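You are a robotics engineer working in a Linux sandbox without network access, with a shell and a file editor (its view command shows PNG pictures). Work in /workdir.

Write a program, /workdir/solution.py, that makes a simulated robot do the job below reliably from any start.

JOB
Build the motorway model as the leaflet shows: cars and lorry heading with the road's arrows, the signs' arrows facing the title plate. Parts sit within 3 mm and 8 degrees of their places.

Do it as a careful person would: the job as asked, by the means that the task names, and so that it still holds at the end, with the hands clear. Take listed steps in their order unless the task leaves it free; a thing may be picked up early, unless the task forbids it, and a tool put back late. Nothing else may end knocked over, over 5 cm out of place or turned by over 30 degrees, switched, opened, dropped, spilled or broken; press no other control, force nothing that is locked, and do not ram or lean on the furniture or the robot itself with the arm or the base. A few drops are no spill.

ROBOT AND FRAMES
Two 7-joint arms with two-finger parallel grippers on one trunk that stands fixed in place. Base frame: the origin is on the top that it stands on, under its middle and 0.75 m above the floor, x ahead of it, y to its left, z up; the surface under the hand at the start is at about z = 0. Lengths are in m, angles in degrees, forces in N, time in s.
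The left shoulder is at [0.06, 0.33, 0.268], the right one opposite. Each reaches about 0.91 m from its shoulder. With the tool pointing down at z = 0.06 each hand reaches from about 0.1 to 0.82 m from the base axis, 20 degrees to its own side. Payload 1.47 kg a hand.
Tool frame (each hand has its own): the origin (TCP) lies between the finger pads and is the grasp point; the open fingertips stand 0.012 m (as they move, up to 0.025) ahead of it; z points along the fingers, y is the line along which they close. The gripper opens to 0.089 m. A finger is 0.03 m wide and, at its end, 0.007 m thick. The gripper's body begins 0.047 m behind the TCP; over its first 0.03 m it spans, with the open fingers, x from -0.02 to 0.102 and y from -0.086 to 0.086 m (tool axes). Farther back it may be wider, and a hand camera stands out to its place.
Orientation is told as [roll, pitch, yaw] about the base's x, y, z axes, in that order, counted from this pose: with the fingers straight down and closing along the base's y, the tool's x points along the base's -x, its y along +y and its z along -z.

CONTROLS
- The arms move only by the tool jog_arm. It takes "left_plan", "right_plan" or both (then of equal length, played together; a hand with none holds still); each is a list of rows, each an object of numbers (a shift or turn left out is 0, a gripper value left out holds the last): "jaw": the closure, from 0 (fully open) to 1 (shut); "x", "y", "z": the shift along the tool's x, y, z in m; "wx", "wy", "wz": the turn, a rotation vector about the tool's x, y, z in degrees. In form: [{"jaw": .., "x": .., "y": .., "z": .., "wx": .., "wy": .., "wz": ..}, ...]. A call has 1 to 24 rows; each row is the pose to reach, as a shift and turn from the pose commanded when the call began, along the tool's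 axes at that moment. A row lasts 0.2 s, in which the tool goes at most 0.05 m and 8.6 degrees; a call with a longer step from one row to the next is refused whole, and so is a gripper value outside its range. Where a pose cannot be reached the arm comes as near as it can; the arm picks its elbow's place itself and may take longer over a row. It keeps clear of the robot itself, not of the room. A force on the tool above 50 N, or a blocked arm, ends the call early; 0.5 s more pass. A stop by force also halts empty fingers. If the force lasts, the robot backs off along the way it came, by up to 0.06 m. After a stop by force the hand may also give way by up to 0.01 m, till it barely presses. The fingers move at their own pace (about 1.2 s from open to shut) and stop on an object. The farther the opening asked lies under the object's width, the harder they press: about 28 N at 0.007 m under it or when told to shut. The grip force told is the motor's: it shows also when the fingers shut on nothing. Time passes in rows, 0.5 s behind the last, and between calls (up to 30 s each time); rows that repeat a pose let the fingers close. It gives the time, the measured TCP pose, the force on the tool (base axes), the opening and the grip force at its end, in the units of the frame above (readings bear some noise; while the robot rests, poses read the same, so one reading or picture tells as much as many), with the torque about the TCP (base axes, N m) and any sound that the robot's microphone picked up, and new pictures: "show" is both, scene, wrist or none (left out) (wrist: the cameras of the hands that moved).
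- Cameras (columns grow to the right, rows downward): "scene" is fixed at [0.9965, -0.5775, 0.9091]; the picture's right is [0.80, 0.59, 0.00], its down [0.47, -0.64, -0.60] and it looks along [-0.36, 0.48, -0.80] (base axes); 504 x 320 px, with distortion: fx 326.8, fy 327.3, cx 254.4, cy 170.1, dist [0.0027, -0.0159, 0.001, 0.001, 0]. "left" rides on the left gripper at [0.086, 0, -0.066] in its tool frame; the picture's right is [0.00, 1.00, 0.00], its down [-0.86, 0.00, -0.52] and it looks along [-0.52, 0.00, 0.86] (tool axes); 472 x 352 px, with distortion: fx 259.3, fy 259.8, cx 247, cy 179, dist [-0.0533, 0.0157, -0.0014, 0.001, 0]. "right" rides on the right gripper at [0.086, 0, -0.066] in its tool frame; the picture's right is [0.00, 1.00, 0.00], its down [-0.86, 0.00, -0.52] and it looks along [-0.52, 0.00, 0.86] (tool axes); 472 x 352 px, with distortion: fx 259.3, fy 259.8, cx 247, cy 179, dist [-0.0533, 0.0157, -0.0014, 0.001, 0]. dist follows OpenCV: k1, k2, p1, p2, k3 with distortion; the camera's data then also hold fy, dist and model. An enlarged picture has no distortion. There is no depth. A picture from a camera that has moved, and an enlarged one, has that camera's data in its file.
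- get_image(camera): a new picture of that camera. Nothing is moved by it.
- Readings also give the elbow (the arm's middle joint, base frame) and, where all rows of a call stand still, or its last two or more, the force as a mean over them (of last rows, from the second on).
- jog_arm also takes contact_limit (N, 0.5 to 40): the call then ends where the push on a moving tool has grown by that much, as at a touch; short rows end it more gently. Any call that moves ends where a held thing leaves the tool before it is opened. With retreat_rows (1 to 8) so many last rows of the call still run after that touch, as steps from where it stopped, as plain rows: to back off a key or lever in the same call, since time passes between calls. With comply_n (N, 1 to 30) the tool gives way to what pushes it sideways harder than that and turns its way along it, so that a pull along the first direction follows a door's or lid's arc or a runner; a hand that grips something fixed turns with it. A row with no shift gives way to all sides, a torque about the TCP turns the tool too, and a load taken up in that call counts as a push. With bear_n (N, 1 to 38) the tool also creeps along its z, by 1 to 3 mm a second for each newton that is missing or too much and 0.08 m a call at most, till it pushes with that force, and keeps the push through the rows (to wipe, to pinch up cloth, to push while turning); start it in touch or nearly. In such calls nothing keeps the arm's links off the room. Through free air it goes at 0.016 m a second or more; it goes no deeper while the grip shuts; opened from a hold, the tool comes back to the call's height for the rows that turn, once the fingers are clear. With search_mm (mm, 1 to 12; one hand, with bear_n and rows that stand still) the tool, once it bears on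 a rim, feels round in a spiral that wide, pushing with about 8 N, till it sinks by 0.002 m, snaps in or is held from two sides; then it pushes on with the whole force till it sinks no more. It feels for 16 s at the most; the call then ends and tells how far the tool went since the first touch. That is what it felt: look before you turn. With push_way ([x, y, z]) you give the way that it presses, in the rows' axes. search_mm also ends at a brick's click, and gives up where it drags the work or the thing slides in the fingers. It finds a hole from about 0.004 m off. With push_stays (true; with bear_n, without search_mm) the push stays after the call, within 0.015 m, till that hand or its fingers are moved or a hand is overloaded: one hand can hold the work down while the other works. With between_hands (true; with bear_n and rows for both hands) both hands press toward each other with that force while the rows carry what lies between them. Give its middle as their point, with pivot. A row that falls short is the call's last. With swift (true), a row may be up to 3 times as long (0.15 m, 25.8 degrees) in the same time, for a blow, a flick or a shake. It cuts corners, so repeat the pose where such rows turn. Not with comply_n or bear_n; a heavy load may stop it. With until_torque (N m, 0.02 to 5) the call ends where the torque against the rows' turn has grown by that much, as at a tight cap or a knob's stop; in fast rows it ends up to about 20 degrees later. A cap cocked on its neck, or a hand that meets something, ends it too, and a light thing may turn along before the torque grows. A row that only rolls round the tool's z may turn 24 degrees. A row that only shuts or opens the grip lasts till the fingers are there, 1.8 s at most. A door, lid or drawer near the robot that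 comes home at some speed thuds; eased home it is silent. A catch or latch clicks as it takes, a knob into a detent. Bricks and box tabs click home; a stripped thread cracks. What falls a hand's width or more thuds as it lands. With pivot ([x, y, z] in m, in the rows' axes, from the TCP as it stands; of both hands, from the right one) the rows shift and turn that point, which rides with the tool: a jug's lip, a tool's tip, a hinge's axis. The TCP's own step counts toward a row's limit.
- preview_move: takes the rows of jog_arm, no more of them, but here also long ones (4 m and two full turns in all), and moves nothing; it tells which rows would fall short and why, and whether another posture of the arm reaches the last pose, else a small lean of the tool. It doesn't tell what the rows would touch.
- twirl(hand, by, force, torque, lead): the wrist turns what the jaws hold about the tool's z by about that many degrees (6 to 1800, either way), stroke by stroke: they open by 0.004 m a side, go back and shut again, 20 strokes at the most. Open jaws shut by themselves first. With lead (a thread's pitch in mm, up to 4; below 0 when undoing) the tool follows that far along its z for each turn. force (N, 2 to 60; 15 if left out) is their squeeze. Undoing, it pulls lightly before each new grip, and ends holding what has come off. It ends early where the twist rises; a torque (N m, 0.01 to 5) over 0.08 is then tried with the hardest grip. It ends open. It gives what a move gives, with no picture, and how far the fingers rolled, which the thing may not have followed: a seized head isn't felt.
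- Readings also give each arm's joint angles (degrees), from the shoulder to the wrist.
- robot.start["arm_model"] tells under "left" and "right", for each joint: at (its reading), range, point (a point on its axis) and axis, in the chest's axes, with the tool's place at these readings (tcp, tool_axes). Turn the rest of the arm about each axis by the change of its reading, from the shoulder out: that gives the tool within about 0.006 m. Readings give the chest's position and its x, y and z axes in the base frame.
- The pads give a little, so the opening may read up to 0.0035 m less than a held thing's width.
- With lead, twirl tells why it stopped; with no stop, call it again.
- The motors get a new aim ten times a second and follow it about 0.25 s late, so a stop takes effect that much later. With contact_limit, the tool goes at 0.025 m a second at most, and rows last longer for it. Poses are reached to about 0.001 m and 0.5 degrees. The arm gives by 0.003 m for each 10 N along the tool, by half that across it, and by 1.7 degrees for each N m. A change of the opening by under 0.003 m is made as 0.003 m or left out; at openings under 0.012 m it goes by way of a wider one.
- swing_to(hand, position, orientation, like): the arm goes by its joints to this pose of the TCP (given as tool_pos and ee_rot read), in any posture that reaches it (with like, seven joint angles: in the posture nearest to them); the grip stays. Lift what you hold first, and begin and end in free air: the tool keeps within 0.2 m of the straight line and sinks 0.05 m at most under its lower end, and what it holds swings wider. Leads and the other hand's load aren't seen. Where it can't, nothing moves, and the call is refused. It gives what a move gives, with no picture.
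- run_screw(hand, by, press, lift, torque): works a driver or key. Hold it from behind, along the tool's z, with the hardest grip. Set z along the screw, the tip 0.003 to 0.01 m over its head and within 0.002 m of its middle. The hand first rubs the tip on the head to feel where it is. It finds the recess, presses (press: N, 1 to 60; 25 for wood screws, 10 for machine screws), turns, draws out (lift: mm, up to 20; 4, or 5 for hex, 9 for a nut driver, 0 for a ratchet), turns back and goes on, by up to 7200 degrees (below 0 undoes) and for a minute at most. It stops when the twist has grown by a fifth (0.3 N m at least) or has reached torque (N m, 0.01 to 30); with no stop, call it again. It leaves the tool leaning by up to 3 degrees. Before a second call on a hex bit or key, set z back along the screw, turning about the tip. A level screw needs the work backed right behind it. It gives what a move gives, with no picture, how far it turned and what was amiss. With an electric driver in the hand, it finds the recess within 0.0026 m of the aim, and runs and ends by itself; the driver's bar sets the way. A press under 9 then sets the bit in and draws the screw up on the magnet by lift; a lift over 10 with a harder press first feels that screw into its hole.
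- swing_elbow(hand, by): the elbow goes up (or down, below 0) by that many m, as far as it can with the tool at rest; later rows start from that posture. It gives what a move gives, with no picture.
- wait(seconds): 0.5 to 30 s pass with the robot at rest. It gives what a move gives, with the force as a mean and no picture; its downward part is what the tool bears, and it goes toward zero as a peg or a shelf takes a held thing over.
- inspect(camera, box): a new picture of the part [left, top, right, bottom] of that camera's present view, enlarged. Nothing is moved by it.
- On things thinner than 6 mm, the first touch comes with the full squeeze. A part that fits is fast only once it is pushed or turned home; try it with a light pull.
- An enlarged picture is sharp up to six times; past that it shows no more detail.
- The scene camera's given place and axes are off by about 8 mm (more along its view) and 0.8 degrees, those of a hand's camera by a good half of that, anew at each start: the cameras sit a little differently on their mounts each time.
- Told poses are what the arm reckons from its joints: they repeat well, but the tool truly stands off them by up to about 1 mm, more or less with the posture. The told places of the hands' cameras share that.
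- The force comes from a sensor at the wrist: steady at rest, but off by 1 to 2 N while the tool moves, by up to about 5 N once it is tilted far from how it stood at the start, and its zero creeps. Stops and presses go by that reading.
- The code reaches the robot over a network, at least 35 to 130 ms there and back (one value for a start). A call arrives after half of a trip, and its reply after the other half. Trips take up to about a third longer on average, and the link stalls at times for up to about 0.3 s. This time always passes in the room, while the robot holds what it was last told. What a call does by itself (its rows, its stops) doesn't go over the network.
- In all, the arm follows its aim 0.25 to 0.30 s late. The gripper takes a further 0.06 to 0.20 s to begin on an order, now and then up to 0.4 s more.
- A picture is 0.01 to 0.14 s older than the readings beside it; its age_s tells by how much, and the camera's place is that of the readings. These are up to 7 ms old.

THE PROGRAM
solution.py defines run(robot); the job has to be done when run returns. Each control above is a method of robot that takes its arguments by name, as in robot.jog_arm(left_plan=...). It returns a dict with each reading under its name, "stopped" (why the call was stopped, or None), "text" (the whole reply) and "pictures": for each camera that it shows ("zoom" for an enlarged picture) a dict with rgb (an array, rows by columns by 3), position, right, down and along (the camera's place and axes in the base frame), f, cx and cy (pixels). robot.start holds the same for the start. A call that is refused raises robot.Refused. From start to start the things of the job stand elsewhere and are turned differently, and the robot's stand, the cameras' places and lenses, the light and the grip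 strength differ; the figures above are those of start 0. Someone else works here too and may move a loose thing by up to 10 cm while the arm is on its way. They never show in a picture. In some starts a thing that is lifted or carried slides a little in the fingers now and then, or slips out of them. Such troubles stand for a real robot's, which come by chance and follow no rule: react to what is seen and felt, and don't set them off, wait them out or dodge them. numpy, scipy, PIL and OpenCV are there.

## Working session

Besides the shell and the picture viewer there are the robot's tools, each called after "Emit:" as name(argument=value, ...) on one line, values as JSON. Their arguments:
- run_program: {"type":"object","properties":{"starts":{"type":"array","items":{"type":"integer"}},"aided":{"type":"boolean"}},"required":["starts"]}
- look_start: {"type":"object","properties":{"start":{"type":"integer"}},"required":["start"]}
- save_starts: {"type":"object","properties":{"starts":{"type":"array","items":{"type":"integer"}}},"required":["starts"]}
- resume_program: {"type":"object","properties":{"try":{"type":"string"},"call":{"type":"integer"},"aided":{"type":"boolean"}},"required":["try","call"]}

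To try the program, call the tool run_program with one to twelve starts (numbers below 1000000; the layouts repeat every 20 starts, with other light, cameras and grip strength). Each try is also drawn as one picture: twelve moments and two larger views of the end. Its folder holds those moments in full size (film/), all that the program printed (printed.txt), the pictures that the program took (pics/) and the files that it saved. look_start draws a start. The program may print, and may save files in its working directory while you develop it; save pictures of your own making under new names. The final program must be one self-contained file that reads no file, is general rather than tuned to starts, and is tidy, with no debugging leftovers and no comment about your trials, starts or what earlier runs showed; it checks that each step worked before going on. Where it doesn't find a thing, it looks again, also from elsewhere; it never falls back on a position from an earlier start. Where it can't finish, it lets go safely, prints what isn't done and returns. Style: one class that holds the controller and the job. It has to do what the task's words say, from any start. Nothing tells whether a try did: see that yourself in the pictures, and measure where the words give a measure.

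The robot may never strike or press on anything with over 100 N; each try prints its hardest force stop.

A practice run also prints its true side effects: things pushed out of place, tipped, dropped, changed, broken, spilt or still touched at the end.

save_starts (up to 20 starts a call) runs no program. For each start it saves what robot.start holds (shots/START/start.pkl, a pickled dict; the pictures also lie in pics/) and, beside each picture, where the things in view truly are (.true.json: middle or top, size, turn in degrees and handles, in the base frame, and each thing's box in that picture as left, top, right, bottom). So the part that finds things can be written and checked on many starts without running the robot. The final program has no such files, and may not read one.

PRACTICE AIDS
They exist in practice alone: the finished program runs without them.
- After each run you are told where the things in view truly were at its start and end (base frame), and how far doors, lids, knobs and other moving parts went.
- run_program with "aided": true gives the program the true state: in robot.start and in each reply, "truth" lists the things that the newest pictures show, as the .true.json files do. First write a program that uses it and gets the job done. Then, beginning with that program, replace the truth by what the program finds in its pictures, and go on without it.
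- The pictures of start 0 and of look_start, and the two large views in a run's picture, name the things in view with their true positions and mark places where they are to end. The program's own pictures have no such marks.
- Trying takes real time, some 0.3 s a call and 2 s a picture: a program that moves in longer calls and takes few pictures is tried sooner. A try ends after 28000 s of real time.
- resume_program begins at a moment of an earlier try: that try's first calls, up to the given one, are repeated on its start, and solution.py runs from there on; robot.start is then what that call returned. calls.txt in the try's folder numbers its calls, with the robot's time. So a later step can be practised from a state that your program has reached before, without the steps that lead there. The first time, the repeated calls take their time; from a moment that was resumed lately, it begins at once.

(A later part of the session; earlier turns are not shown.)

Emit:
run_program(starts=[36,22,35,25])

```text
start 36: the program ran to its end; ended at 7 s after 2 calls; force stops 0; side effects: none; picture: runs/012_start36/film.png
truly, at the start (base frame, m): model base middle [0.502, 0.0, 0.018], turned 90.0 degrees; model hedge middle [0.384, 0.18, 0.014], turned -33.0 degrees; model hedge middle [0.346, 0.258, 0.008], turned -44.0 degrees; model hedge middle [0.425, 0.253, 0.014], turned -19.0 degrees; white model car middle [0.585, 0.262, 0.014], turned -14.0 degrees; yellow model car middle [0.568, 0.396, 0.014], turned 82.0 degrees; red model car middle [0.546, 0.453, 0.012], turned 33.0 degrees; model lorry middle [0.422, 0.46, 0.022], turned 172.0 degrees; model container middle [0.667, 0.178, 0.019], turned 4.0 degrees; model tree middle [0.535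, 0.191, 0.034], turned -36.0 degrees; model tree middle [0.676, 0.403, 0.034], turned 137.0 degrees; model tree middle [0.646, 0.335, 0.034], turned 143.0 degrees; gantry post middle [0.412, -0.181, 0.044], turned 177.0 degrees; model street lamp middle [0.597, -0.315, 0.051], turned 151.0 degrees; gantry post middle [0.517, -0.363, 0.044], turned -17.0 degrees; model street lamp middle [0.597, -0.39, 0.051], turned 169.0 degrees
truly, at the end (base frame, m): model base middle [0.502, 0.0, 0.018], turned 90.0 degrees; model hedge middle [0.384, 0.18, 0.014], turned -33.0 degrees; model hedge middle [0.346, 0.258, 0.008], turned -44.0 degrees; model hedge middle [0.425, 0.253, 0.014], turned -19.0 degrees; white model car middle [0.585, 0.262, 0.014], turned -14.0 degrees; yellow model car middle [0.568, 0.396, 0.014], turned 82.0 degrees; red model car middle [0.546, 0.453, 0.012], turned 33.0 degrees; model lorry middle [0.422, 0.46, 0.022], turned 172.0 degrees; model container middle [0.667, 0.178, 0.019], turned 4.0 degrees; model tree middle [0.535, 0.191, 0.034], turned -36.0 degrees; model tree middle [0.676, 0.403, 0.034], turned 137.0 degrees; model tree middle [0.646, 0.335, 0.034], turned 143.0 degrees; gantry post middle [0.412, -0.181, 0.044], turned 177.0 degrees; model street lamp middle [0.597, -0.315, 0.051], turned 151.0 degrees; gantry post middle [0.517, -0.363, 0.044], turned -17.0 degrees; model street lamp middle [0.597, -0.39, 0.051], turned 169.0 degrees
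Setback: the right arm did not get there: no free way
Setback: the right arm did not get there: no free way
Setback: the right arm did not get there: no free way
Setback: the right arm did not get there: no free way
Giving up: cannot find leaflet
Setback: the right arm did not get there: no free way
Setback: the right arm did not get there: no free way
Not in place: hedge, hedge, hedge, white car, yellow car, red car, lorry, container, tree, tree, tree, post, post, beam, blue sign, green sign, orange sign, lamp, lamp
END t 6 real 9 pictures 1 setbacks 6

start 22: the program ran to its end; ended at 850 s after 525 calls; force stops 0; side effects: none; picture: runs/012_start22/film.png
truly, at the start (base frame, m): model base middle [0.579, -0.025, 0.018], turned 176.0 degrees; model hedge middle [0.455, 0.179, 0.014], turned -21.0 degrees; model hedge middle [0.438, 0.359, 0.014], turned -56.0 degrees; model hedge middle [0.242, 0.307, 0.008], turned -84.0 degrees; white model car middle [0.694, 0.2, 0.012], turned -32.0 degrees; yellow model car middle [0.554, 0.448, 0.013], turned 174.0 degrees; red model car middle [0.671, 0.307, 0.014], turned -152.0 degrees; model lorry middle [0.376, 0.442, 0.024], turned 34.0 degrees; model container middle [0.621, 0.385, 0.019], turned 123.0 degrees; model tree middle [0.521, 0.197, 0.034], turned -70.0 degrees; model tree middle [0.599, 0.153, 0.034], turned -7.0 degrees; model tree middle [0.525, 0.367, 0.034], turned -149.0 degrees; gantry post middle [0.67, -0.421, 0.044], turned 141.0 degrees; model street lamp middle [0.597, -0.315, 0.051], turned 151.0 degrees; gantry post middle [0.47, -0.352, 0.044], turned -166.0 degrees; model street lamp middle [0.597, -0.39, 0.051], turned 169.0 degrees
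truly, at the end (base frame, m): model base middle [0.58, -0.025, 0.018], turned 176.0 degrees; model hedge middle [0.58, -0.025, 0.03], turned -4.0 degrees; model hedge middle [0.574, -0.121, 0.03], turned 176.0 degrees; model hedge middle [0.586, 0.071, 0.03], turned 176.0 degrees; white model car middle [0.645, -0.064, 0.03], turned -4.0 degrees; yellow model car middle [0.651, 0.02, 0.03], turned -4.0 degrees; red model car middle [0.549, 0.022, 0.03], turned 176.0 degrees; model lorry middle [0.51, -0.051, 0.04], turned 176.0 degrees; model container middle [0.511, -0.037, 0.048], turned -4.0 degrees; model tree middle [0.696, 0.065, 0.05], turned -63.0 degrees; model tree middle [0.69, -0.025, 0.05], turned -40.0 degrees; model tree middle [0.474, 0.052, 0.05], turned -151.0 degrees; gantry post middle [0.683, -0.132, 0.06], turned 176.0 degrees; model street lamp middle [0.577, -0.073, 0.067], turned 176.0 degrees; gantry post middle [0.463, -0.117, 0.06], turned -94.0 degrees; model street lamp middle [0.583, 0.023, 0.067], turned 176.0 degrees
2 0.0 -0.3) other 0.72 (-1.0 -0.0 1.6 | 1.8 0.6 179.8)
-- call 438 real 1613
  ways 0.59/up1/m0.00 0.59/up1/m-1.00 [82, 76, 86, 85]
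 recheck p89 0.70 (0.2 0.3 -0.3 | 0.2 0.1 0.2)
  ways 0.64/up1/m0.68 0.64/up1/m-1.00 [82, 89, 76, 86]
 ident green sign 1 looks (510.2 -320.3 6.4 | 0.0 -0.0 82.7)
t718 p90 plan green sign right cost 0.7 w3 tilt 0>0  0.3s
 recheck p90 0.68 (0.6 0.1 -0.4 | -0.0 0.0 -0.0)
 load w2.9 firm 0.58 slid 0.59 (-0.3 -0.1 -0.1 | -0.1 -0.0 -0.1)
 base sup 0.95 (0.2 -0.1 0.1 | 0.0 0.0 -0.1)
 lowered 0.2 [ 0.6 -0.3]
 let go [ 0.6 -0.3  0.2]
 base sup 0.95 (-0.2 0.2 0.0 | 0.0 0.0 0.0)
 sits green sign True home 0.65 (-0.0 0.1 -0.0 | 0.0 0.0 0.3) other 0.66 (-0.5 0.2 0.3 | -1.9 0.0 -179.7)
-- call 458 real 1664
  ways 0.59/up1/m-1.00 0.59/up1/m0.00 [89, 85, 84, 83]
 recheck p93 0.64 (-0.1 -0.3 -0.6 | -0.3 0.0 -0.9)
  ways 0.59/up1/m-1.00 0.59/up1/m0.43 [93, 89, 85, 84]
 ident orange sign 1 looks (588.0 -225.1 6.5 | -0.0 -0.0 58.3)
t748 p94 plan orange sign right cost 0.6 w3 tilt 0>0  0.5s
 recheck p94 0.69 (0.2 0.0 -0.5 | 0.0 0.0 0.2)
 load w2.9 firm 0.50 slid 0.53 (0.1 0.0 0.1 | -0.0 -0.1 -0.0)
 base sup 0.93 (-0.1 -0.2 0.0 | 0.1 -0.0 0.0)
 lowered -0.1 [0.3 0.5]
 let go [ 0.3  0.5 -0.1]
 base sup 0.96 (0.1 -0.2 0.3 | 0.0 -0.0 0.0)
 sits orange sign True home 0.61 (-0.3 -0.1 -0.1 | -0.2 -0.1 0.1) other 0.65 (-1.7 -0.2 2.0 | -1.7 -0.7 -179.9)
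-- call 478 real 1733
 ident lamp 0 looks (596.9 -315.2 6.5 | -0.0 -0.1 151.0)
 ident lamp 0 looks (596.9 -390.0 6.4 | -0.2 0.1 169.0)
t776 p97 plan lamp right cost 1.0 w3 tilt 0>0  1.1s
 recheck p97 0.74 (0.2 -0.0 -0.5 | -0.0 0.0 -0.1)
 load w4.0 firm 0.65 slid 0.65 (-0.0 -0.1 0.2 | -0.1 -0.3 -0.2)
 base sup 0.97 (0.1 0.3 -0.2 | 0.1 0.0 -0.0)
 lowered 0.2 [0.1 0.1]
 let go [0.1 0.1 0.2]
 base sup 0.97 (-0.0 0.0 0.1 | 0.1 -0.0 0.0)
 sits lamp True home 0.70 (-0.0 0.2 -0.1 | -0.0 -0.1 0.3) other 0.69 (0.0 0.2 -0.1 | -0.0 -0.2 0.3)
-- call 495 real 1781
t802 p100 plan lamp right cost 0.3 w3 tilt 0>0  0.1s
 recheck p100 0.76 (0.4 0.3 -0.4 | 0.2 -0.0 -0.1)
 load w4.0 firm 0.65 slid 0.65 (0.1 0.1 0.1 | -0.1 -0.3 0.1)
 base sup 0.96 (-0.0 0.0 0.2 | 0.1 -0.0 -0.1)
 lowered -0.2 [-0.1 -0.1]
 let go [-0.1 -0.1 -0.2]
 base sup 0.97 (0.0 0.2 0.3 | 0.0 -0.1 -0.0)
 sits lamp True home 0.74 (-0.1 -0.0 0.0 | 0.0 -0.0 -0.2) other 0.74 (-0.3 -0.0 0.5 | -0.2 -0.0 179.8)
 base sup 0.94 (0.0 -0.4 0.1 | -0.0 0.0 0.1)
 base sup 0.96 (0.0 0.2 -0.1 | 0.0 -0.0 -0.1)
The model is built.
END t 850 real 1863 pictures 105 setbacks 3

start 35: the program ran to its end; ended at 1017 s after 726 calls; force stops 0; side effects: none; picture: runs/012_start35/film.png
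truly, at the start (base frame, m): model base middle [0.502, -0.3, 0.018], turned 90.0 degrees; model hedge middle [0.424, -0.132, 0.014], turned -73.0 degrees; model hedge middle [0.352, -0.004, 0.012], turned 44.0 degrees; model hedge middle [0.31, -0.053, 0.008], turned -90.0 degrees; white model car middle [0.638, 0.135, 0.014], turned -14.0 degrees; yellow model car middle [0.557, -0.133, 0.014], turned -87.0 degrees; red model car middle [0.465, 0.133, 0.014], turned -127.0 degrees; model lorry middle [0.357, 0.081, 0.024], turned -44.0 degrees; model container middle [0.69, -0.19, 0.018], turned 33.0 degrees; model tree middle [0.587, 0.053, 0.034], turned 141.0 degrees; model tree middle [0.546, -0.055, 0.034], turned -85.0 degrees; model tree middle [0.681, 0.079, 0.034], turned 174.0 degrees; gantry post middle [0.47, -0.784, 0.009], turned 142.0 degrees; model street lamp middle [0.597, -0.615, 0.051], turned 151.0 degrees; gantry post middle [0.515, -0.624, 0.044], turned 74.0 degrees; model street lamp middle [0.597, -0.69, 0.051], turned 169.0 degrees
truly, at the end (base frame, m): model base middle [0.503, -0.301, 0.018], turned 90.0 degrees; model hedge middle [0.408, -0.302, 0.03], turned -90.0 degrees; model hedge middle [0.504, -0.301, 0.03], turned 90.0 degrees; model hedge middle [0.6, -0.301, 0.03], turned -90.0 degrees; white model car middle [0.469, -0.37, 0.03], turned -90.0 degrees; yellow model car middle [0.554, -0.369, 0.03], turned -90.0 degrees; red model car middle [0.549, -0.267, 0.03], turned 90.0 degrees; model lorry middle [0.473, -0.234, 0.04], turned 90.0 degrees; model container middle [0.488, -0.234, 0.048], turned 90.0 degrees; model tree middle [0.598, -0.411, 0.051], turned 132.0 degrees; model tree middle [0.512, -0.411,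 0.05], turned -113.0 degrees; model tree middle [0.405, -0.062, 0.021], turned -69.0 degrees; gantry post middle [0.47, -0.784, 0.009], turned 142.0 degrees; model street lamp middle [0.597, -0.615, 0.051], turned 151.0 degrees; gantry post middle [0.515, -0.624, 0.044], turned 74.0 degrees; model street lamp middle [0.597, -0.69, 0.051], turned 169.0 degrees
call 618 real 2088
t879 p157 plan tree right cost 4.3 w34 tilt -1>14 STAGE (482.3 -100.4 6.0 | 0.0 0.0 0.0) 0.0s
  #620 swing_to {} z 164.3 F [0.3, 0.4, 0.0] stop: stopped (right hand): the held thing left the tool; the commanded pose is now the measured one
 load w0.0 firm 0.01 slid 0.01 (0.0 0.0 0.0 | 0.0 0.0 0.0)
Setback: the tree has slipped out of the fingers
-- call 622 real 2114
 find 24 views 4s: tree 537,152,-64/95, tree -
 ident tree 0 looks (532.3 125.0 19.8 | -152.7 83.3 -73.5)
t968 p182 plan tree left cost 16.7 w34 tilt 9>26 STAGE (426.1 -46.6 15.4 | 0.0 78.0 -150.0) 0.9s
 recheck p182 0.63 (1.8 1.0 0.9 | 1.9 -2.1 1.7)
 load w32.8 firm 0.56 slid 0.59 (-0.4 0.6 0.3 | 0.4 -0.4 -0.0)
 lowered -0.2 [ 0.4 -0.9]
 let go [ 0.4 -0.9 -0.2]
 recheck p184 0.58 (-1.9 3.3 0.2 | -2.9 1.0 0.8)
-- call 716 real 2429
t998 p185 plan tree right cost 11.6 w34 tilt 42>45  0.3s
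 find 1 views 1s: tree 405,-62,-146/77
 recheck p185 0.38 (-0.1 -1.5 -1.6 | -0.6 -1.1 0.2)
Setback: the tree needs another grip
-- call 726 real 2459
t1017 p186 plan tree right cost 12.1 w34 tilt 41>45  0.3s
Setback: the right arm did not get there: no free way
-- call 726 real 2459
t1017 p186 plan tree right cost 16.1 w34 tilt 41>45  0.6s
Setback: the right arm did not get there: no free way
-- call 726 real 2460
t1017 p186 plan tree right cost 20.1 w34 tilt 41>45  1.6s
Setback: the right arm did not get there: no free way
-- call 726 real 2462
t1017 p186 plan tree right cost 22.9 w34 tilt 32>59  1.9s
Setback: the right arm did not get there: no free way
-- call 726 real 2464
t1017 p186 plan tree left cost 23.1 w34 tilt 41>45 STAGE (422.3 59.6 6.0 | 0.0 0.0 -150.0) 2.0s
Setback: the right arm did not get there: no free way
-- call 726 real 2466
t1017 p186 plan tree left cost 23.1 w34 tilt 41>45 STAGE (422.3 59.6 6.0 | 0.0 0.0 -150.0) 1.9s
Setback: the right arm did not get there: no free way
-- call 726 real 2468
t1017 p186 plan tree left cost 23.1 w34 tilt 41>45 STAGE (422.3 59.6 6.0 | 0.0 0.0 -150.0) 1.9s
Setback: the right arm did not get there: no free way
-- call 726 real 2471
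t1017 p186 plan tree left cost 23.1 w34 tilt 41>45 STAGE (422.3 59.6 6.0 | 0.0 0.0 -150.0) 2.0s
Setback: the right arm did not get there: no free way
Giving up: dev limit
Setback: the right arm did not get there: no free way
Setback: the right arm did not get there: no free way
Not in place: tree, tree, post, post, beam, blue sign, green sign, orange sign, lamp, lamp
END t 1017 real 2474 pictures 186 setbacks 17

start 25: the program ran to its end; ended at 907 s after 613 calls; force stops 0; side effects: none; picture: runs/012_start25/film.png
truly, at the start (base frame, m): model base middle [0.502, 0.0, 0.018], turned 90.0 degrees; model hedge middle [0.438, 0.191, 0.014], turned -81.0 degrees; model hedge middle [0.348, 0.294, 0.008], turned 170.0 degrees; model hedge middle [0.409, 0.329, 0.014], turned 58.0 degrees; white model car middle [0.684, 0.263, 0.014], turned 131.0 degrees; yellow model car middle [0.588, 0.198, 0.014], turned -34.0 degrees; red model car middle [0.674, 0.323, 0.014], turned -123.0 degrees; model lorry middle [0.399, 0.41, 0.024], turned 72.0 degrees; model container middle [0.554, 0.41, 0.019], turned 121.0 degrees; model tree middle [0.648, 0.202, 0.034], turned 90.0 degrees; model tree middle [0.522, 0.349, 0.034], turned 152.0 degrees; model tree middle [0.664, 0.378, 0.034], turned 64.0 degrees; gantry post middle [0.621, -0.167, 0.044], turned -172.0 degrees; model street lamp middle [0.597, -0.315, 0.051], turned 151.0 degrees; gantry post middle [0.525, -0.377, 0.044], turned -71.0 degrees; model street lamp middle [0.597, -0.39, 0.051], turned 169.0 degrees
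truly, at the end (base frame, m): model base middle [0.502, 0.0, 0.018], turned 90.0 degrees; model hedge middle [0.406, 0.0, 0.03], turned -90.0 degrees; model hedge middle [0.502, 0.0, 0.03], turned 90.0 degrees; model hedge middle [0.598, 0.0, 0.03], turned 90.0 degrees; white model car middle [0.467, -0.068, 0.03], turned -90.0 degrees; yellow model car middle [0.552, -0.068, 0.03], turned -90.0 degrees; red model car middle [0.547, 0.034, 0.03], turned 90.0 degrees; model lorry middle [0.472, 0.068, 0.04], turned 90.0 degrees; model container middle [0.487, 0.068, 0.048], turned 90.0 degrees; model tree middle [0.51, -0.11, 0.05], turned 24.0 degrees; model tree middle [0.572, 0.11, 0.05], turned 150.0 degrees; model tree middle [0.6, -0.11, 0.05], turned 42.0 degrees; gantry post middle [0.402, 0.11, 0.06], turned 90.0 degrees; model street lamp middle [0.597, -0.315, 0.051], turned 151.0 degrees; gantry post middle [0.402, -0.11, 0.06], turned 0.0 degrees; model street lamp middle [0.597, -0.39, 0.051], turned 169.0 degrees
0 | -0.1 0.0 -0.2)
 load w14.8 firm 0.62 slid 0.64 (0.2 0.4 0.1 | -0.0 -0.2 0.5)
 lowered -1.4 [ 0.4 -0.2]
 let go [ 0.4 -0.2 -1.4]
 recheck p91 0.64 (0.2 1.3 0.3 | 0.0 0.0 -0.9)
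-- call 493 real 1522
t755 p92 plan beam right cost 165.9 w18 tilt 0>0 STAGE (429.1 271.0 14.1 | 90.0 0.0 -30.0) 0.3s
 recheck p92 0.64 (-0.6 0.1 -0.3 | 0.0 0.0 -0.2)
 load w14.8 firm 0.53 slid 0.66 (5.6 -8.6 -0.0 | 0.0 -0.3 6.6)
 load w14.8 firm 0.67 slid 0.67 (0.3 0.1 -0.1 | 0.0 0.0 -0.6)
 lowered -1.8 [0.3 0.1]
 let go [ 0.3  0.1 -1.8]
 recheck p95 0.58 (0.7 -3.0 1.0 | -0.1 0.2 -0.0)
-- call 514 real 1564
t781 p96 plan beam right cost 185.5 w18 tilt 0>0 STAGE (435.6 259.7 14.1 | 90.0 0.0 -90.0) 0.3s
 recheck p96 0.59 (0.3 3.9 -0.4 | 0.2 -0.1 -1.5)
 load w14.8 firm 0.64 slid 0.64 (0.1 0.1 0.2 | 0.0 -0.1 -0.2)
 lowered -1.0 [0.3 0.9]
 let go [ 0.3  0.9 -1. ]
 recheck p98 0.63 (0.6 4.1 -0.9 | 0.4 -0.0 -1.0)
-- call 532 real 1600
t806 p99 plan beam right cost 201.9 w18 tilt 0>0 STAGE (429.1 271.0 14.1 | 90.0 0.0 -30.0) 0.3s
 recheck p99 0.62 (-0.5 0.4 0.2 | -0.1 -0.0 -0.4)
 load w14.8 firm 0.47 slid 0.63 (6.2 -8.5 -0.1 | 0.0 -0.3 7.0)
 load w14.8 firm 0.63 slid 0.63 (0.2 0.3 -0.0 | -0.0 -0.0 -0.6)
 lowered -1.5 [0.7 0. ]
 let go [ 0.7  0.  -1.5]
 recheck p102 0.58 (1.9 3.1 0.8 | 0.6 -0.0 -0.5)
-- call 553 real 1639
t831 p103 plan beam right cost 221.3 w18 tilt 0>0 STAGE (435.6 259.7 14.1 | 90.0 0.0 -90.0) 0.3s
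 recheck p103 0.55 (0.9 0.2 -0.1 | -0.0 0.0 -0.8)
 load w14.8 firm 0.49 slid 0.57 (-0.2 0.1 0.1 | -0.0 -0.2 0.1)
 lowered -0.4 [0.6 0.5]
 let go [ 0.6  0.5 -0.4]
 recheck p105 0.59 (2.0 0.7 0.0 | -0.3 -0.1 -0.4)
-- call 571 real 1675
t854 p106 plan beam right cost 237.9 w18 tilt 0>0 STAGE (429.1 271.0 14.1 | 90.0 0.0 -30.0) 0.3s
 recheck p106 0.59 (0.7 0.1 0.2 | -0.0 0.0 -0.1)
 load w14.8 firm 0.37 slid 0.56 (5.1 -7.6 -0.0 | 0.0 -0.2 6.6)
 load w14.8 firm 0.56 slid 0.55 (-0.2 0.4 -0.0 | -0.1 -0.1 -0.6)
 lowered -0.7 [0.2 0.3]
 let go [ 0.2  0.3 -0.7]
 recheck p109 0.52 (-0.6 0.2 0.2 | 0.0 0.2 -1.0)
-- call 592 real 1709
t878 p110 plan beam right cost 257.3 w18 tilt 0>0 STAGE (435.6 259.7 14.1 | 90.0 0.0 -90.0) 0.3s
 recheck p110 0.54 (-0.3 -0.2 0.1 | 0.1 0.0 0.1)
 load w15.2 firm 0.44 slid 0.53 (-0.0 0.3 0.1 | -0.0 -0.1 0.1)
 lowered -0.1 [0.4 1. ]
 let go [ 0.4  1.  -0.1]
 recheck p112 0.56 (0.4 1.4 -0.6 | 0.2 0.0 -0.7)
Giving up: the beam does not get to its place
Not in place: beam, blue sign, green sign, orange sign, lamp, lamp
END t 907 real 1756 pictures 113 setbacks 4
```

```bash
cd /workdir && ls && wc -l src/* && cat devcfg.py && cat lg.sh; ls runs fk
```

```text
basefit0.pkl
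basefit1.pkl
basefit2.pkl
cal.pkl
cl.py
cols_009_start20.pkl
cols_009_start23.pkl
colstat.pkl
colstat.py
dev.py
devcfg.py
endv.py
errs.py
ex1.py
ex2.py
exlib.py
f3.txt
f4.txt
f5.txt
fake.py
fitbase.py
fitbase2.py
fitparts.py
fk
geo.py
leaves.pkl
lg.sh
mk.sh
mont.py
o1.txt
o2.txt
old1
old2
parts.pkl
pics
probe_tail.py
runs
shots
snap
snapsrc
solution.py
src
start0
t1.py
t2.py
t3.py
t_arm.py
t_b3.py
t_beam.py
t_beam2.py
t_big.py
t_car.py
t_col.py
t_col2.py
t_drift.py
t_hull.py
t_ik.py
t_leaf.py
t_mark.py
t_scene.py
t_search.py
t_sh.py
t_tree.py
t_tw.py
t_wrap.py
tail.py
truth.py
v
vw.py
   240 src/a_geom.py
   164 src/b_shapes.py
   170 src/c_vision.py
   267 src/d_search.py
   237 src/e_arms.py
   951 src/f_builder.py
  2029 total
MAX_SETBACKS=14; MAX_REAL=4000; EXTRA=0
ONLY={}
#!/bin/bash
sed 's/stop: stopped.*changed by as much.*/stop: touch/; s/stop: stopped.*it sank and bears.*/stop: sank/' /workdir/runs/$1/printed.txt | cut -c1-${2:-150}
fk:
0.txt
1.txt
10.txt
14.txt
15.txt
16.txt
17.txt
18.txt
19.txt
2.txt
3.txt
4.txt
6.txt
7.txt
8.txt
t0.txt
t1.txt
t10.txt
t11.txt
t12.txt
t13.txt
t14.txt
t15.txt
t2.txt
t3.txt
t5.txt
t6.txt
t7.txt
t8.txt
t9.txt

runs:
002_start1
003_start7
004_start0
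005_start0
005_start3
006_start3
006_start5
007_start3
007_start5
008_start19
008_start4
009_start20
009_start23
010_start28
010_start29
011_start40
011_start44
012_start22
012_start25
012_start35
012_start36
```

```bash
cd /workdir && cat src/a_geom.py src/b_shapes.py
```

```text
"""Builds the motorway model of the leaflet with two arms.

Every part has a model of convex solids. Parts are found by matching these models to the
pictures of the hand cameras; grips and paths are chosen by testing a model of the gripper
against them. Lengths are in metres, except in the tables of shapes, which are in millimetres.
"""
from functools import lru_cache
from itertools import product
from types import SimpleNamespace as Record

import cv2
import numpy as np
from scipy.spatial import ConvexHull, cKDTree
from scipy.spatial.transform import Rotation

MM = 1e-3
HANDS = ("left", "right")
RIDGE = 2  # marks a thin line, which is matched by its middle
HIDDEN = 3  # marks a patch of colour whose border is not matched
UP = np.array([0.0, 0.0, 1.0])


# ---------------------------------------------------------------- poses (4 x 4 matrices)

def unit(v):
    return v / np.maximum(np.linalg.norm(v, axis=-1, keepdims=True), 1e-12)


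def frame(place=(0, 0, 0), axes=np.eye(3)):
    place, axes = np.asarray(place, float), np.asarray(axes, float)
    pose = np.zeros(np.broadcast_shapes(place.shape[:-1], axes.shape[:-2]) + (4, 4))
    pose[..., :3, :3], pose[..., :3, 3], pose[..., 3, 3] = axes, place, 1
    return pose


def shift(x=0.0, y=0.0, z=0.0):
    return frame((x, y, z))


def turn(axis, degrees):
    """Poses turned about x, y or z by one angle or many."""
    vector = np.multiply.outer(np.radians(degrees), np.eye(3)["xyz".index(axis)])
    return frame(axes=Rotation.from_rotvec(vector).as_matrix())


def inverse(pose):
    axes = np.swapaxes(pose[..., :3, :3], -1, -2)
    return frame(-(axes @ pose[..., :3, 3:])[..., 0], axes)


def carry(pose, points):
    return points @ np.swapaxes(pose[..., :3, :3], -1, -2) + pose[..., None, :3, 3]


def nudged(pose, step):
    """The pose shifted and turned along its own axes by (x, y, z, rotation vector)."""
    return pose @ frame(step[..., :3], Rotation.from_rotvec(step[..., 3:]).as_matrix())


def offset(start, end):
    """The step that nudges one pose into another."""
    between = inverse(start) @ end
    turned = Rotation.from_matrix(between[..., :3, :3]).as_rotvec()
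    return np.concatenate([between[..., :3, 3], turned], -1)


def adjoint(pose):
    """Maps a step along the axes of a pose to the same step along its parent's axes."""
    axes = pose[:3, :3]
    return np.block([[axes, np.cross(pose[:3, 3], axes.T).T], [np.zeros((3, 3)), axes]])


def doubt(millimetres, degrees):
    """The covariance of a pose with these spreads along and about the axes."""
    return np.diag(np.r_[np.ones(3) * millimetres * MM, np.radians(np.ones(3) * degrees)] ** 2)


def trust(millimetres, degrees, pose):
    """Weights of a guessed pose with these spreads along and about its parent's axes."""
    turned = adjoint(frame(axes=pose[:3, :3]))
    return turned.T @ np.linalg.inv(doubt(millimetres, degrees)) @ turned


def apart(start, end):
    """The distance and the angle (degrees) between poses."""
    step = offset(start, end)
    return np.linalg.norm(step[..., :3], axis=-1), np.degrees(np.linalg.norm(step[..., 3:], axis=-1))


def heading(pose):
    return np.degrees(np.arctan2(pose[..., 1, 0], pose[..., 0, 0]))


def grid(centre, reach, step):
    """Level points a step apart that reach so far along x and y from the centre."""
    x, y = (np.arange(-(r // step), r // step + 1) * step for r in np.ones(2) * reach)
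    return np.stack(np.meshgrid(x, y, 0), -1).reshape(-1, 3) + centre


# ---------------------------------------------------------------- shapes (millimetres)

def solid(colour, corners, rounding=0.0):
    """The hull of the corners, swollen by the rounding."""
    return Record(colour=colour, corners=np.array(corners, float) * MM, rounding=rounding * MM)


def block(colour, x, y, z, rounding=0.0):
    """A box; each extent is a range or a width about zero."""
    spans = [(-s / 2, s / 2) if np.isscalar(s) else s for s in (x, y, z)]
    return solid(colour, list(product(*[(a + rounding, b - rounding) for a, b in spans])), rounding)


def lathe(colour, profile, sides=16, at=(0, 0)):
    angles = np.arange(sides) * 2 * np.pi / sides
    return solid(colour, [(at[0] + r * np.cos(a), at[1] + r * np.sin(a), z)
                          for r, z in profile for a in angles])


def rod(colour, start, end, radius):
    across = np.linalg.svd(np.subtract(end, start)[None])[2][1:] * 0.01
    return solid(colour, [np.add(p, s * a) for p in (start, end) for a in across for s in (1, -1)],
                 radius)


def peg(colour, x, y, z, width, length, height, chamfer=1.4, taper=2.5):
    levels = [(0, 0), (0, height - taper), (chamfer, height)]
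    return solid(colour, [(x + i * (width / 2 - c), y + j * (length / 2 - c), z + h)
                          for c, h in levels for i in (1, -1) for j in (1, -1)])


def patch(colour, normal, level, corners, brighter=0):
    """A flat mark on the face with that normal ("+x", "-z", ...); it may be known to be
    brighter (1) or darker (-1) than what lies round it."""
    axis = "xyz".index(normal[1])
    return Record(colour=colour, brighter=brighter, normal=np.eye(3)[axis] * int(normal[0] + "1"),
                  corners=np.insert(np.array(corners, float), axis, level, 1) * MM)


def oblong(u, v, width, height):
    return [(u + i * width / 2, v + j * height / 2) for i, j in ((-1, -1), (1, -1), (1, 1), (-1, 1))]


def disc(u, v, radius):
    return [(u + radius * np.cos(a), v + radius * np.sin(a)) for a in np.arange(10) * np.pi / 5]


def inside(planes, points, margin=0.0):
    return (points @ planes[:, :3].T + planes[:, 3]).max(-1) < margin


def hull_edges(body, hull):
    """The edges of a solid with the normals of the two faces that meet there."""
    for face, others in enumerate(hull.neighbors):
        for corner, other in enumerate(others):
            one, two = hull.equations[[face, other], :3]
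            if face < other and one @ two < 0.9999:
                start, end = body.corners[np.delete(hull.simplices[face], corner)]
                sharp = one @ two < 0.85 and body.rounding < 1.1 * MM
                yield start, end, one, two, unit(one + two), body.rounding, sharp, 0


def patch_edges(mark):
    following = np.roll(mark.corners, -1, 0)
    sense = 1 if np.cross(mark.corners, following).sum(0) @ mark.normal >= 0 else -1
    for start, end in zip(mark.corners, following[:1] if len(following) == 2 else following):
        out = sense * unit(np.cross(end - start, mark.normal))
        yield start, end, mark.normal, mark.normal, out, 0.0, True, mark.brighter


def skin(body, hull, spacing):
    """Evenly spread points on a solid, with their normals."""
    corners = body.corners[hull.simplices]
    sides = corners[:, 1:] - corners[:, :1]
    area = np.linalg.norm(np.cross(sides[:, 0], sides[:, 1]), axis=1) / 2
    weight = area + body.rounding * np.linalg.norm(sides, axis=2).max(1) / 2
    index = np.arange(max(int(weight.sum() / spacing ** 2), 4)) + 0.5
    face = np.searchsorted(np.cumsum(weight) / weight.sum(), index / len(index))
    mix = index[:, None] * [0.754878, 0.569840] % 1
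    mix = np.where(mix.sum(1, keepdims=True) > 1, 1 - mix, mix)
    normals = hull.equations[face, :3]
    return corners[face, 0] + (mix[..., None] * sides[face]).sum(1) + body.rounding * normals, normals


def build(solids, marks=(), spacing=1.5, grain=2.5, slack=0.7):
    """Samples the edges of a shape at that spacing and its faces at that grain. The true edges
    may lie off them by the slack."""
    hulls = [ConvexHull(body.corners) for body in solids]
    planes = [np.unique(hull.equations.round(7), axis=0) - [0, 0, 0, body.rounding]
              for body, hull in zip(solids, hulls)]
    edges = [(k, *edge) for k, pair in enumerate(zip(solids, hulls)) for edge in hull_edges(*pair)]
    edges += [(-1, *edge) for mark in marks if mark.brighter != HIDDEN for edge in patch_edges(mark)]
    owner, start, end, one, two, out, rounding, sharp, brighter = map(np.array, zip(*edges))
    counts = np.round(np.linalg.norm(end - start, axis=1) / (spacing * MM) + 0.1).astype(int)
    edge = np.repeat(np.arange(len(edges)), counts)
    part_way = np.concatenate([(np.arange(n) + 0.5) / max(n, 1) for n in counts])[:, None]
    points, normals, colours = [], [], []
    for k, (body, hull) in enumerate(zip(solids, hulls)):
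        spots, facing = skin(body, hull, grain * MM)
        bare = np.ones(len(spots), bool)
        for other in planes[:k] + planes[k + 1:]:
            bare &= ~inside(other, spots + 0.2 * MM * facing)
        paint = np.full(len(spots), body.colour, dtype="U8")
        for mark in (m for m in marks if len(m.corners) > 2):
            flat = np.abs(mark.normal) < 0.5
            border = (mark.corners[:, flat] / MM).astype(np.float32)
            near = (facing @ mark.normal > 0.9) & (np.abs((spots - mark.corners[0]) @ mark.normal) < MM)
            for i in np.flatnonzero(near):
                if cv2.pointPolygonTest(border, tuple(spots[i, flat] / MM), False) > 0:
                    paint[i] = mark.colour
        points.append(spots[bare]), normals.append(facing[bare]), colours.append(paint[bare])
    corners = np.concatenate([body.corners + body.rounding * way for body in solids
                              for way in np.r_[np.eye(3), -np.eye(3)]])
    samples = start[edge] + part_way * (end - start)[edge]
    cloud = np.concatenate([samples + (rounding[:, None] * out)[edge], *points])
    return Record(
        planes=planes, corners=corners[ConvexHull(corners).vertices],
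        box=np.array([[corners.min(0), corners.max(0)]]), size=np.ptp(corners, axis=0),
        middle=(corners.min(0) + corners.max(0)) / 2, slack=slack * MM,
        cloud=cloud[np.unique(np.floor(cloud / (4 * MM)), axis=0, return_index=True)[1]],
        skin=np.concatenate(points), normals=np.concatenate(normals), paint=np.concatenate(colours),
        points=samples, along=unit(end - start)[edge], one=one[edge], two=two[edge], out=out[edge],
        rounding=rounding[edge], sharp=sharp[edge], brighter=brighter[edge], owner=owner[edge])


def middle_of(shape, pose):
    return carry(pose, shape.middle[None])[..., 0, :]


def resting(shape, turned):
    """The turned shape on the plane z = 0, its middle over the origin."""
    x, y, _ = middle_of(shape, turned)
    return shift(-x, -y, -carry(turned, shape.corners)[:, 2].min()) @ turned


def box_gap(points, boxes):
    """The distance of points from the nearest of some boxes, each given by two corners."""
    points, nearest = np.moveaxis(points, -1, 0).astype(np.float32, order="C"), np.inf
    for low, high in boxes.astype(np.float32):
        nearest = np.minimum(nearest, sum((p - p.clip(a, b)) ** 2 for p, a, b in zip(points, low, high)))
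    return np.sqrt(nearest)


# ---------------------------------------------------------------- the kit

# The leaflet's steps: each part's name, its place on the base (mm) and its turn there.
STEPS = [
    [("hedge", 0, y, 0, 0) for y in (96, 0, -96)],
    [("white car", -68, 35, 0, 180), ("yellow car", -68, -50, 0, 180), ("red car", 34, -45, 0, 0)],
    [("lorry", 68, 30, 0, 0)],
    [("container", 68, 16, 12, 0)],
    [("tree", x, y, 0, 0) for x, y in ((-110, -8), (-110, -98), (110, -70))],
    [("post", x, 100, 0, 0) for x in (110, -110)],
    [("beam", 0, 100, 64, 0)],
    [("blue sign", -66, 100, 82, 0), ("green sign", 0, 100, 82, 0), ("orange sign", 66, 100, 82, 0)],
    [("lamp", 0, y, 0, 0) for y in (48, -48)],
]
SIDES = ((1, "+x"), (-1, "-x"))


def car(colour):
    cabin = [(s * 7.7, y, z) for s in (1, -1)
             for y, z in ((9.65, 10.8), (-20.3, 10.8), (3.2, 16), (-18.25, 16))]
    return build([block(colour, 18, 44, (0, 10.8), 1.4), solid("dark", cabin),
                  block(colour, 16.3, (-18.25, 3.2), (16, 17), 0.3)],
                 [patch("dark", side, s * 9.1, disc(y, 3.75, 3.75), -1)
                  for s, side in SIDES for y in (13.5, -13.5)])


def lorry():
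    windows = [patch("dark", side, s * 12.3, oblong(38.6, 26.9, 9.5, 8), -1) for s, side in SIDES]
    return build([block("dark", 24, 92, (0, 12)), block("red", 24.2, (23, 46), (12, 36), 2.5),
                  peg("dark", 0, -14, 12, 6, 16, 8)],
                 windows + [patch("dark", "+y", 46.2, oblong(0, 27.3, 21, 9), -1)])


def tree():
    crown = [(17.2 * np.cos(a), 39.8 + 17 * np.sin(a)) for a in np.radians(np.arange(-75, 76, 30))]
    return build([lathe("brown", [(9.6, 0), (9.6, 8), (8.8, 9.6), (3.6, 14)]),
                  rod("brown", (0, 0, 12), (0, 0, 28), 3), lathe("green", crown, 12)], slack=1.2)


def post():
    return build([block("grey", 22, 22, (0, 13), 1), block("grey", 12, 12, (11, 64), 1),
                  peg("grey", 0, 0, 64, 6, 6, 11, 1.2, 2)])


def beam():
    nodes = [(x, 17 if k % 2 else 1.4) for k, x in enumerate(np.linspace(-118.5, 118.5, 17))]
    braces = [patch("grey", side, s * 7.8, nodes[k:k + 2], RIDGE)
              for s, side in ((1, "+y"), (-1, "-y")) for k in range(16)]
    rails = [patch("grey", "+z", 18, [(-118, y), (118, y)], RIDGE) for y in (7.2, -7.2)]
    holes = [patch("dark", side, z, oblong(x, 0, 6.7, 6.7), -1)
             for side, z in (("+z", 18), ("-z", 0)) for x in (110, -110)]
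    pegs = [peg("grey", x, 0, 18, 14.2, 6.2, 8) for x in (-66, 0, 66)]
    return build([block("grey", 238, 16.1, (0, 18))] + pegs, braces + rails + holes, 2, 3, 1.0)


def sign(colour):
    return build([block("grey", 28, 15, (0, 12), 0.4), block(colour, 50, 3, (12, 42.3), 0.4)])


def lamp():
    arms = [rod("grey", (0, 0, 76), (x, 0, 88), 1.25) for x in (20, -20)]
    heads = [block("grey", x, 4.1, (87.5, 90), 0.8) for x in ((19.4, 29), (-29, -19.4))]
    return build([block("grey", 15, 15, (0, 14.7), 0.4), rod("grey", (0, 0, 13), (0, 0, 77), 1.8)]
                 + arms + heads, grain=2)


def base_pegs():
    return [lathe("grey", [(3, 0), (3, 5), (1.6, 8)], 12, (x, y)) if name == "tree" else
            peg("grey", x, y, 0, *((7, 7) if name in ("post", "lamp") else (6, 16)), 8)
            for step in STEPS for name, x, y, z, _ in step if z == 0]


def model_base(pegs):
    """The origin is the middle of its top; the title plate is on the side towards -y."""
    arrow = [(-2, -13.1), (2, -13.1), (2, 1.8), (6.8, 1.8), (0, 15.6), (-6.8, 1.8), (-2, 1.8)]
    marks = [patch("road", "+z", 0, oblong(x, 0, 77, 260), HIDDEN) for x in (49.5, -49.5)]
    for s in (1, -1):
        marks += [patch("white", "+z", 0, [(s * x, -128), (s * x, 128)], RIDGE) for x in (14, 86)]
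        marks += [patch("white", "+z", 0, [(s * 50, y - 7), (s * 50, y + 7)], RIDGE)
                  for y in range(121, -120, -34)]
        marks += [patch("white", "+z", 0, [(s * x + u, y + s * v) for u, v in arrow], 1)
                  for x, y in ((32, 100), (32, -100), (68, 105), (68, -105))]
    return build([block("grass", 260, 260, (-16, 0))] + pegs, marks, 2, 8)


def work_mat():
    return build([block("mat", 320, 880, (-6, 0))], (), 8, 20)


def leaflet():
    """The origin is the middle of the board's lower edge; y runs up its face."""
    lines = [[(x, 7), (x, 272)] for x in (-203, -102, 0, 102, 203)]
    lines += [[(-203, y), (203, y)] for y in (7, 95, 184, 272)]
    return build([block("white", 420, (0, 302), (-4, 0))],
                 [patch("dark", "+z", 0, line, -RIDGE) for line in lines]
                 + [patch("road", "+z", 0, oblong(152.5, 45, 69, 70), -1)], 6, 15)


def kind(shape, folds, lying, holds, alike=(), mark=None, tips=None, peg_height=8):
    """A kind of part.

    folds: how many ways round it fits its place (12 for a round one).
    lying: the turns by which it may lie, besides standing.
    holds: for each pair of faces to grip, the axis across them, their distance, their extents
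        along the other two axes, and a cost.
    alike: turns that leave its outline much the same.
    mark: a face, its level and a line across what tells the turns apart: a socket or an arrow.
    tips: the axis about which it falls upright by itself when it is let go leaning."""
    about = frame(shape.middle)
    turns = turn("z", np.arange(folds) * 360 / folds)
    rests = [resting(shape, turn(*way)) for way in [("z", 0), *lying]]
    alike = [about @ turn(*way) @ inverse(about) for way in [("z", 0), *alike]]
    return Record(
        shape=shape, folds=folds, turns=turns, holds=holds, rests=rests, alike=alike,
        ups=np.array([(rest @ way)[2, :3] for rest in rests for way in [*turns, *alike]]),
        sweeps=[360 // folds * (folds < 12)] + [360] * len(lying),
        leans=[resting(shape, turn(tips, angle)) for angle in (25, -25) if tips],
        mark=mark and patch("dark", *mark), peg_height=peg_height * MM, grips=None)


def laid(kind, pose, level):
    """The nearest pose in which a part rests on a floor at this level."""
    up = pose[:3, :3] @ kind.ups[np.argmax(kind.ups @ pose[2, :3])]
    righting = Rotation.from_rotvec(unit(np.cross(up, UP)) * np.arccos(min(up[2], 1)))
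    x, y, _ = middle_of(kind.shape, pose)
    return shift(x, y, level) @ resting(kind.shape, frame(axes=righting.as_matrix()) @ pose)


def kit():
    sides = [("y", 90), ("y", -90), ("y", 180)]
    socket = ("-z", 0, [(0, -21), (0, 21)])
    kinds = {
        "hedge": kind(build([block("green", 16, 56, (0, 16), 2)]), 2, sides[::2],
                      [("x", 16, (-20, 20), (2, 14), 0), ("y", 56, (-6, 6), (2, 14), 2.5)],
                      sides, socket, "y"),
        "lorry": kind(lorry(), 1, sides[:2] + [("x", 160)],
                      [("x", 24, (-20, 30), (0, 12), 0), ("x", 24, (25, 44), (12, 34), 0),
                       ("z", 36, (-10, 10), (25, 44), 1)], tips="y"),
        "container": kind(build([block("azure", 23.1, 61, (0, 25.9))]), 2, sides[::2] + [("x", 90)],
                          [("x", 23, (-20, 20), (0, 26), 0), ("y", 61, (-11, 11), (0, 26), 1.5)],
                          sides, socket, "y"),
        "tree": kind(tree(), 12, [("y", 78)], [("x", 34, (-4, 4), (36, 44), 0)]),
        "post": kind(post(), 4, [("y", 96)],
                     [("x", 12, (-5, 5), (16, 62), 0), ("z", 75, (-2, 2), (-2, 2), 2)]),
        "beam": kind(beam(), 2, [("x", 90)],
                     [("y", 15.4, (-45, 45), (0, 18), 0), ("z", 18, (12, 54), (-7, 7), 2)],
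                     tips="x", peg_height=11),
        "lamp": kind(lamp(), 2, [("x", 93)],
                     [("y", 3.6, (-1, 1), (48, 86), 0), ("x", 3.6, (-1, 1), (20, 70), 1),
                      ("x", 15, (-7, 7), (0, 14), 1)]),
    }
    for colour in ("white", "yellow", "red"):
        kinds[colour + " car"] = kind(
            car(colour), 1, sides,
            [("x", 18, (-18, 18), (1.4, 9.4), 0), ("y", 44, (-7, 7), (1.4, 9.4), 2.5)],
            [("z", 180), ("y", 180), ("x", 180)], tips="y")
    for name, colour in (("blue", "blue"), ("green", "teal"), ("orange", "orange")):
        kinds[name + " sign"] = kind(
            sign(colour), 1, [("x", 101)],
            [("y", 3, (-20, 20), (15, 42), 0), ("x", 50, (-1, 1), (13, 42), 1.5)],
            [("z", 180)], ("-y", -1.5, [(-20, 28), (20, 28)]))
    return kinds
```

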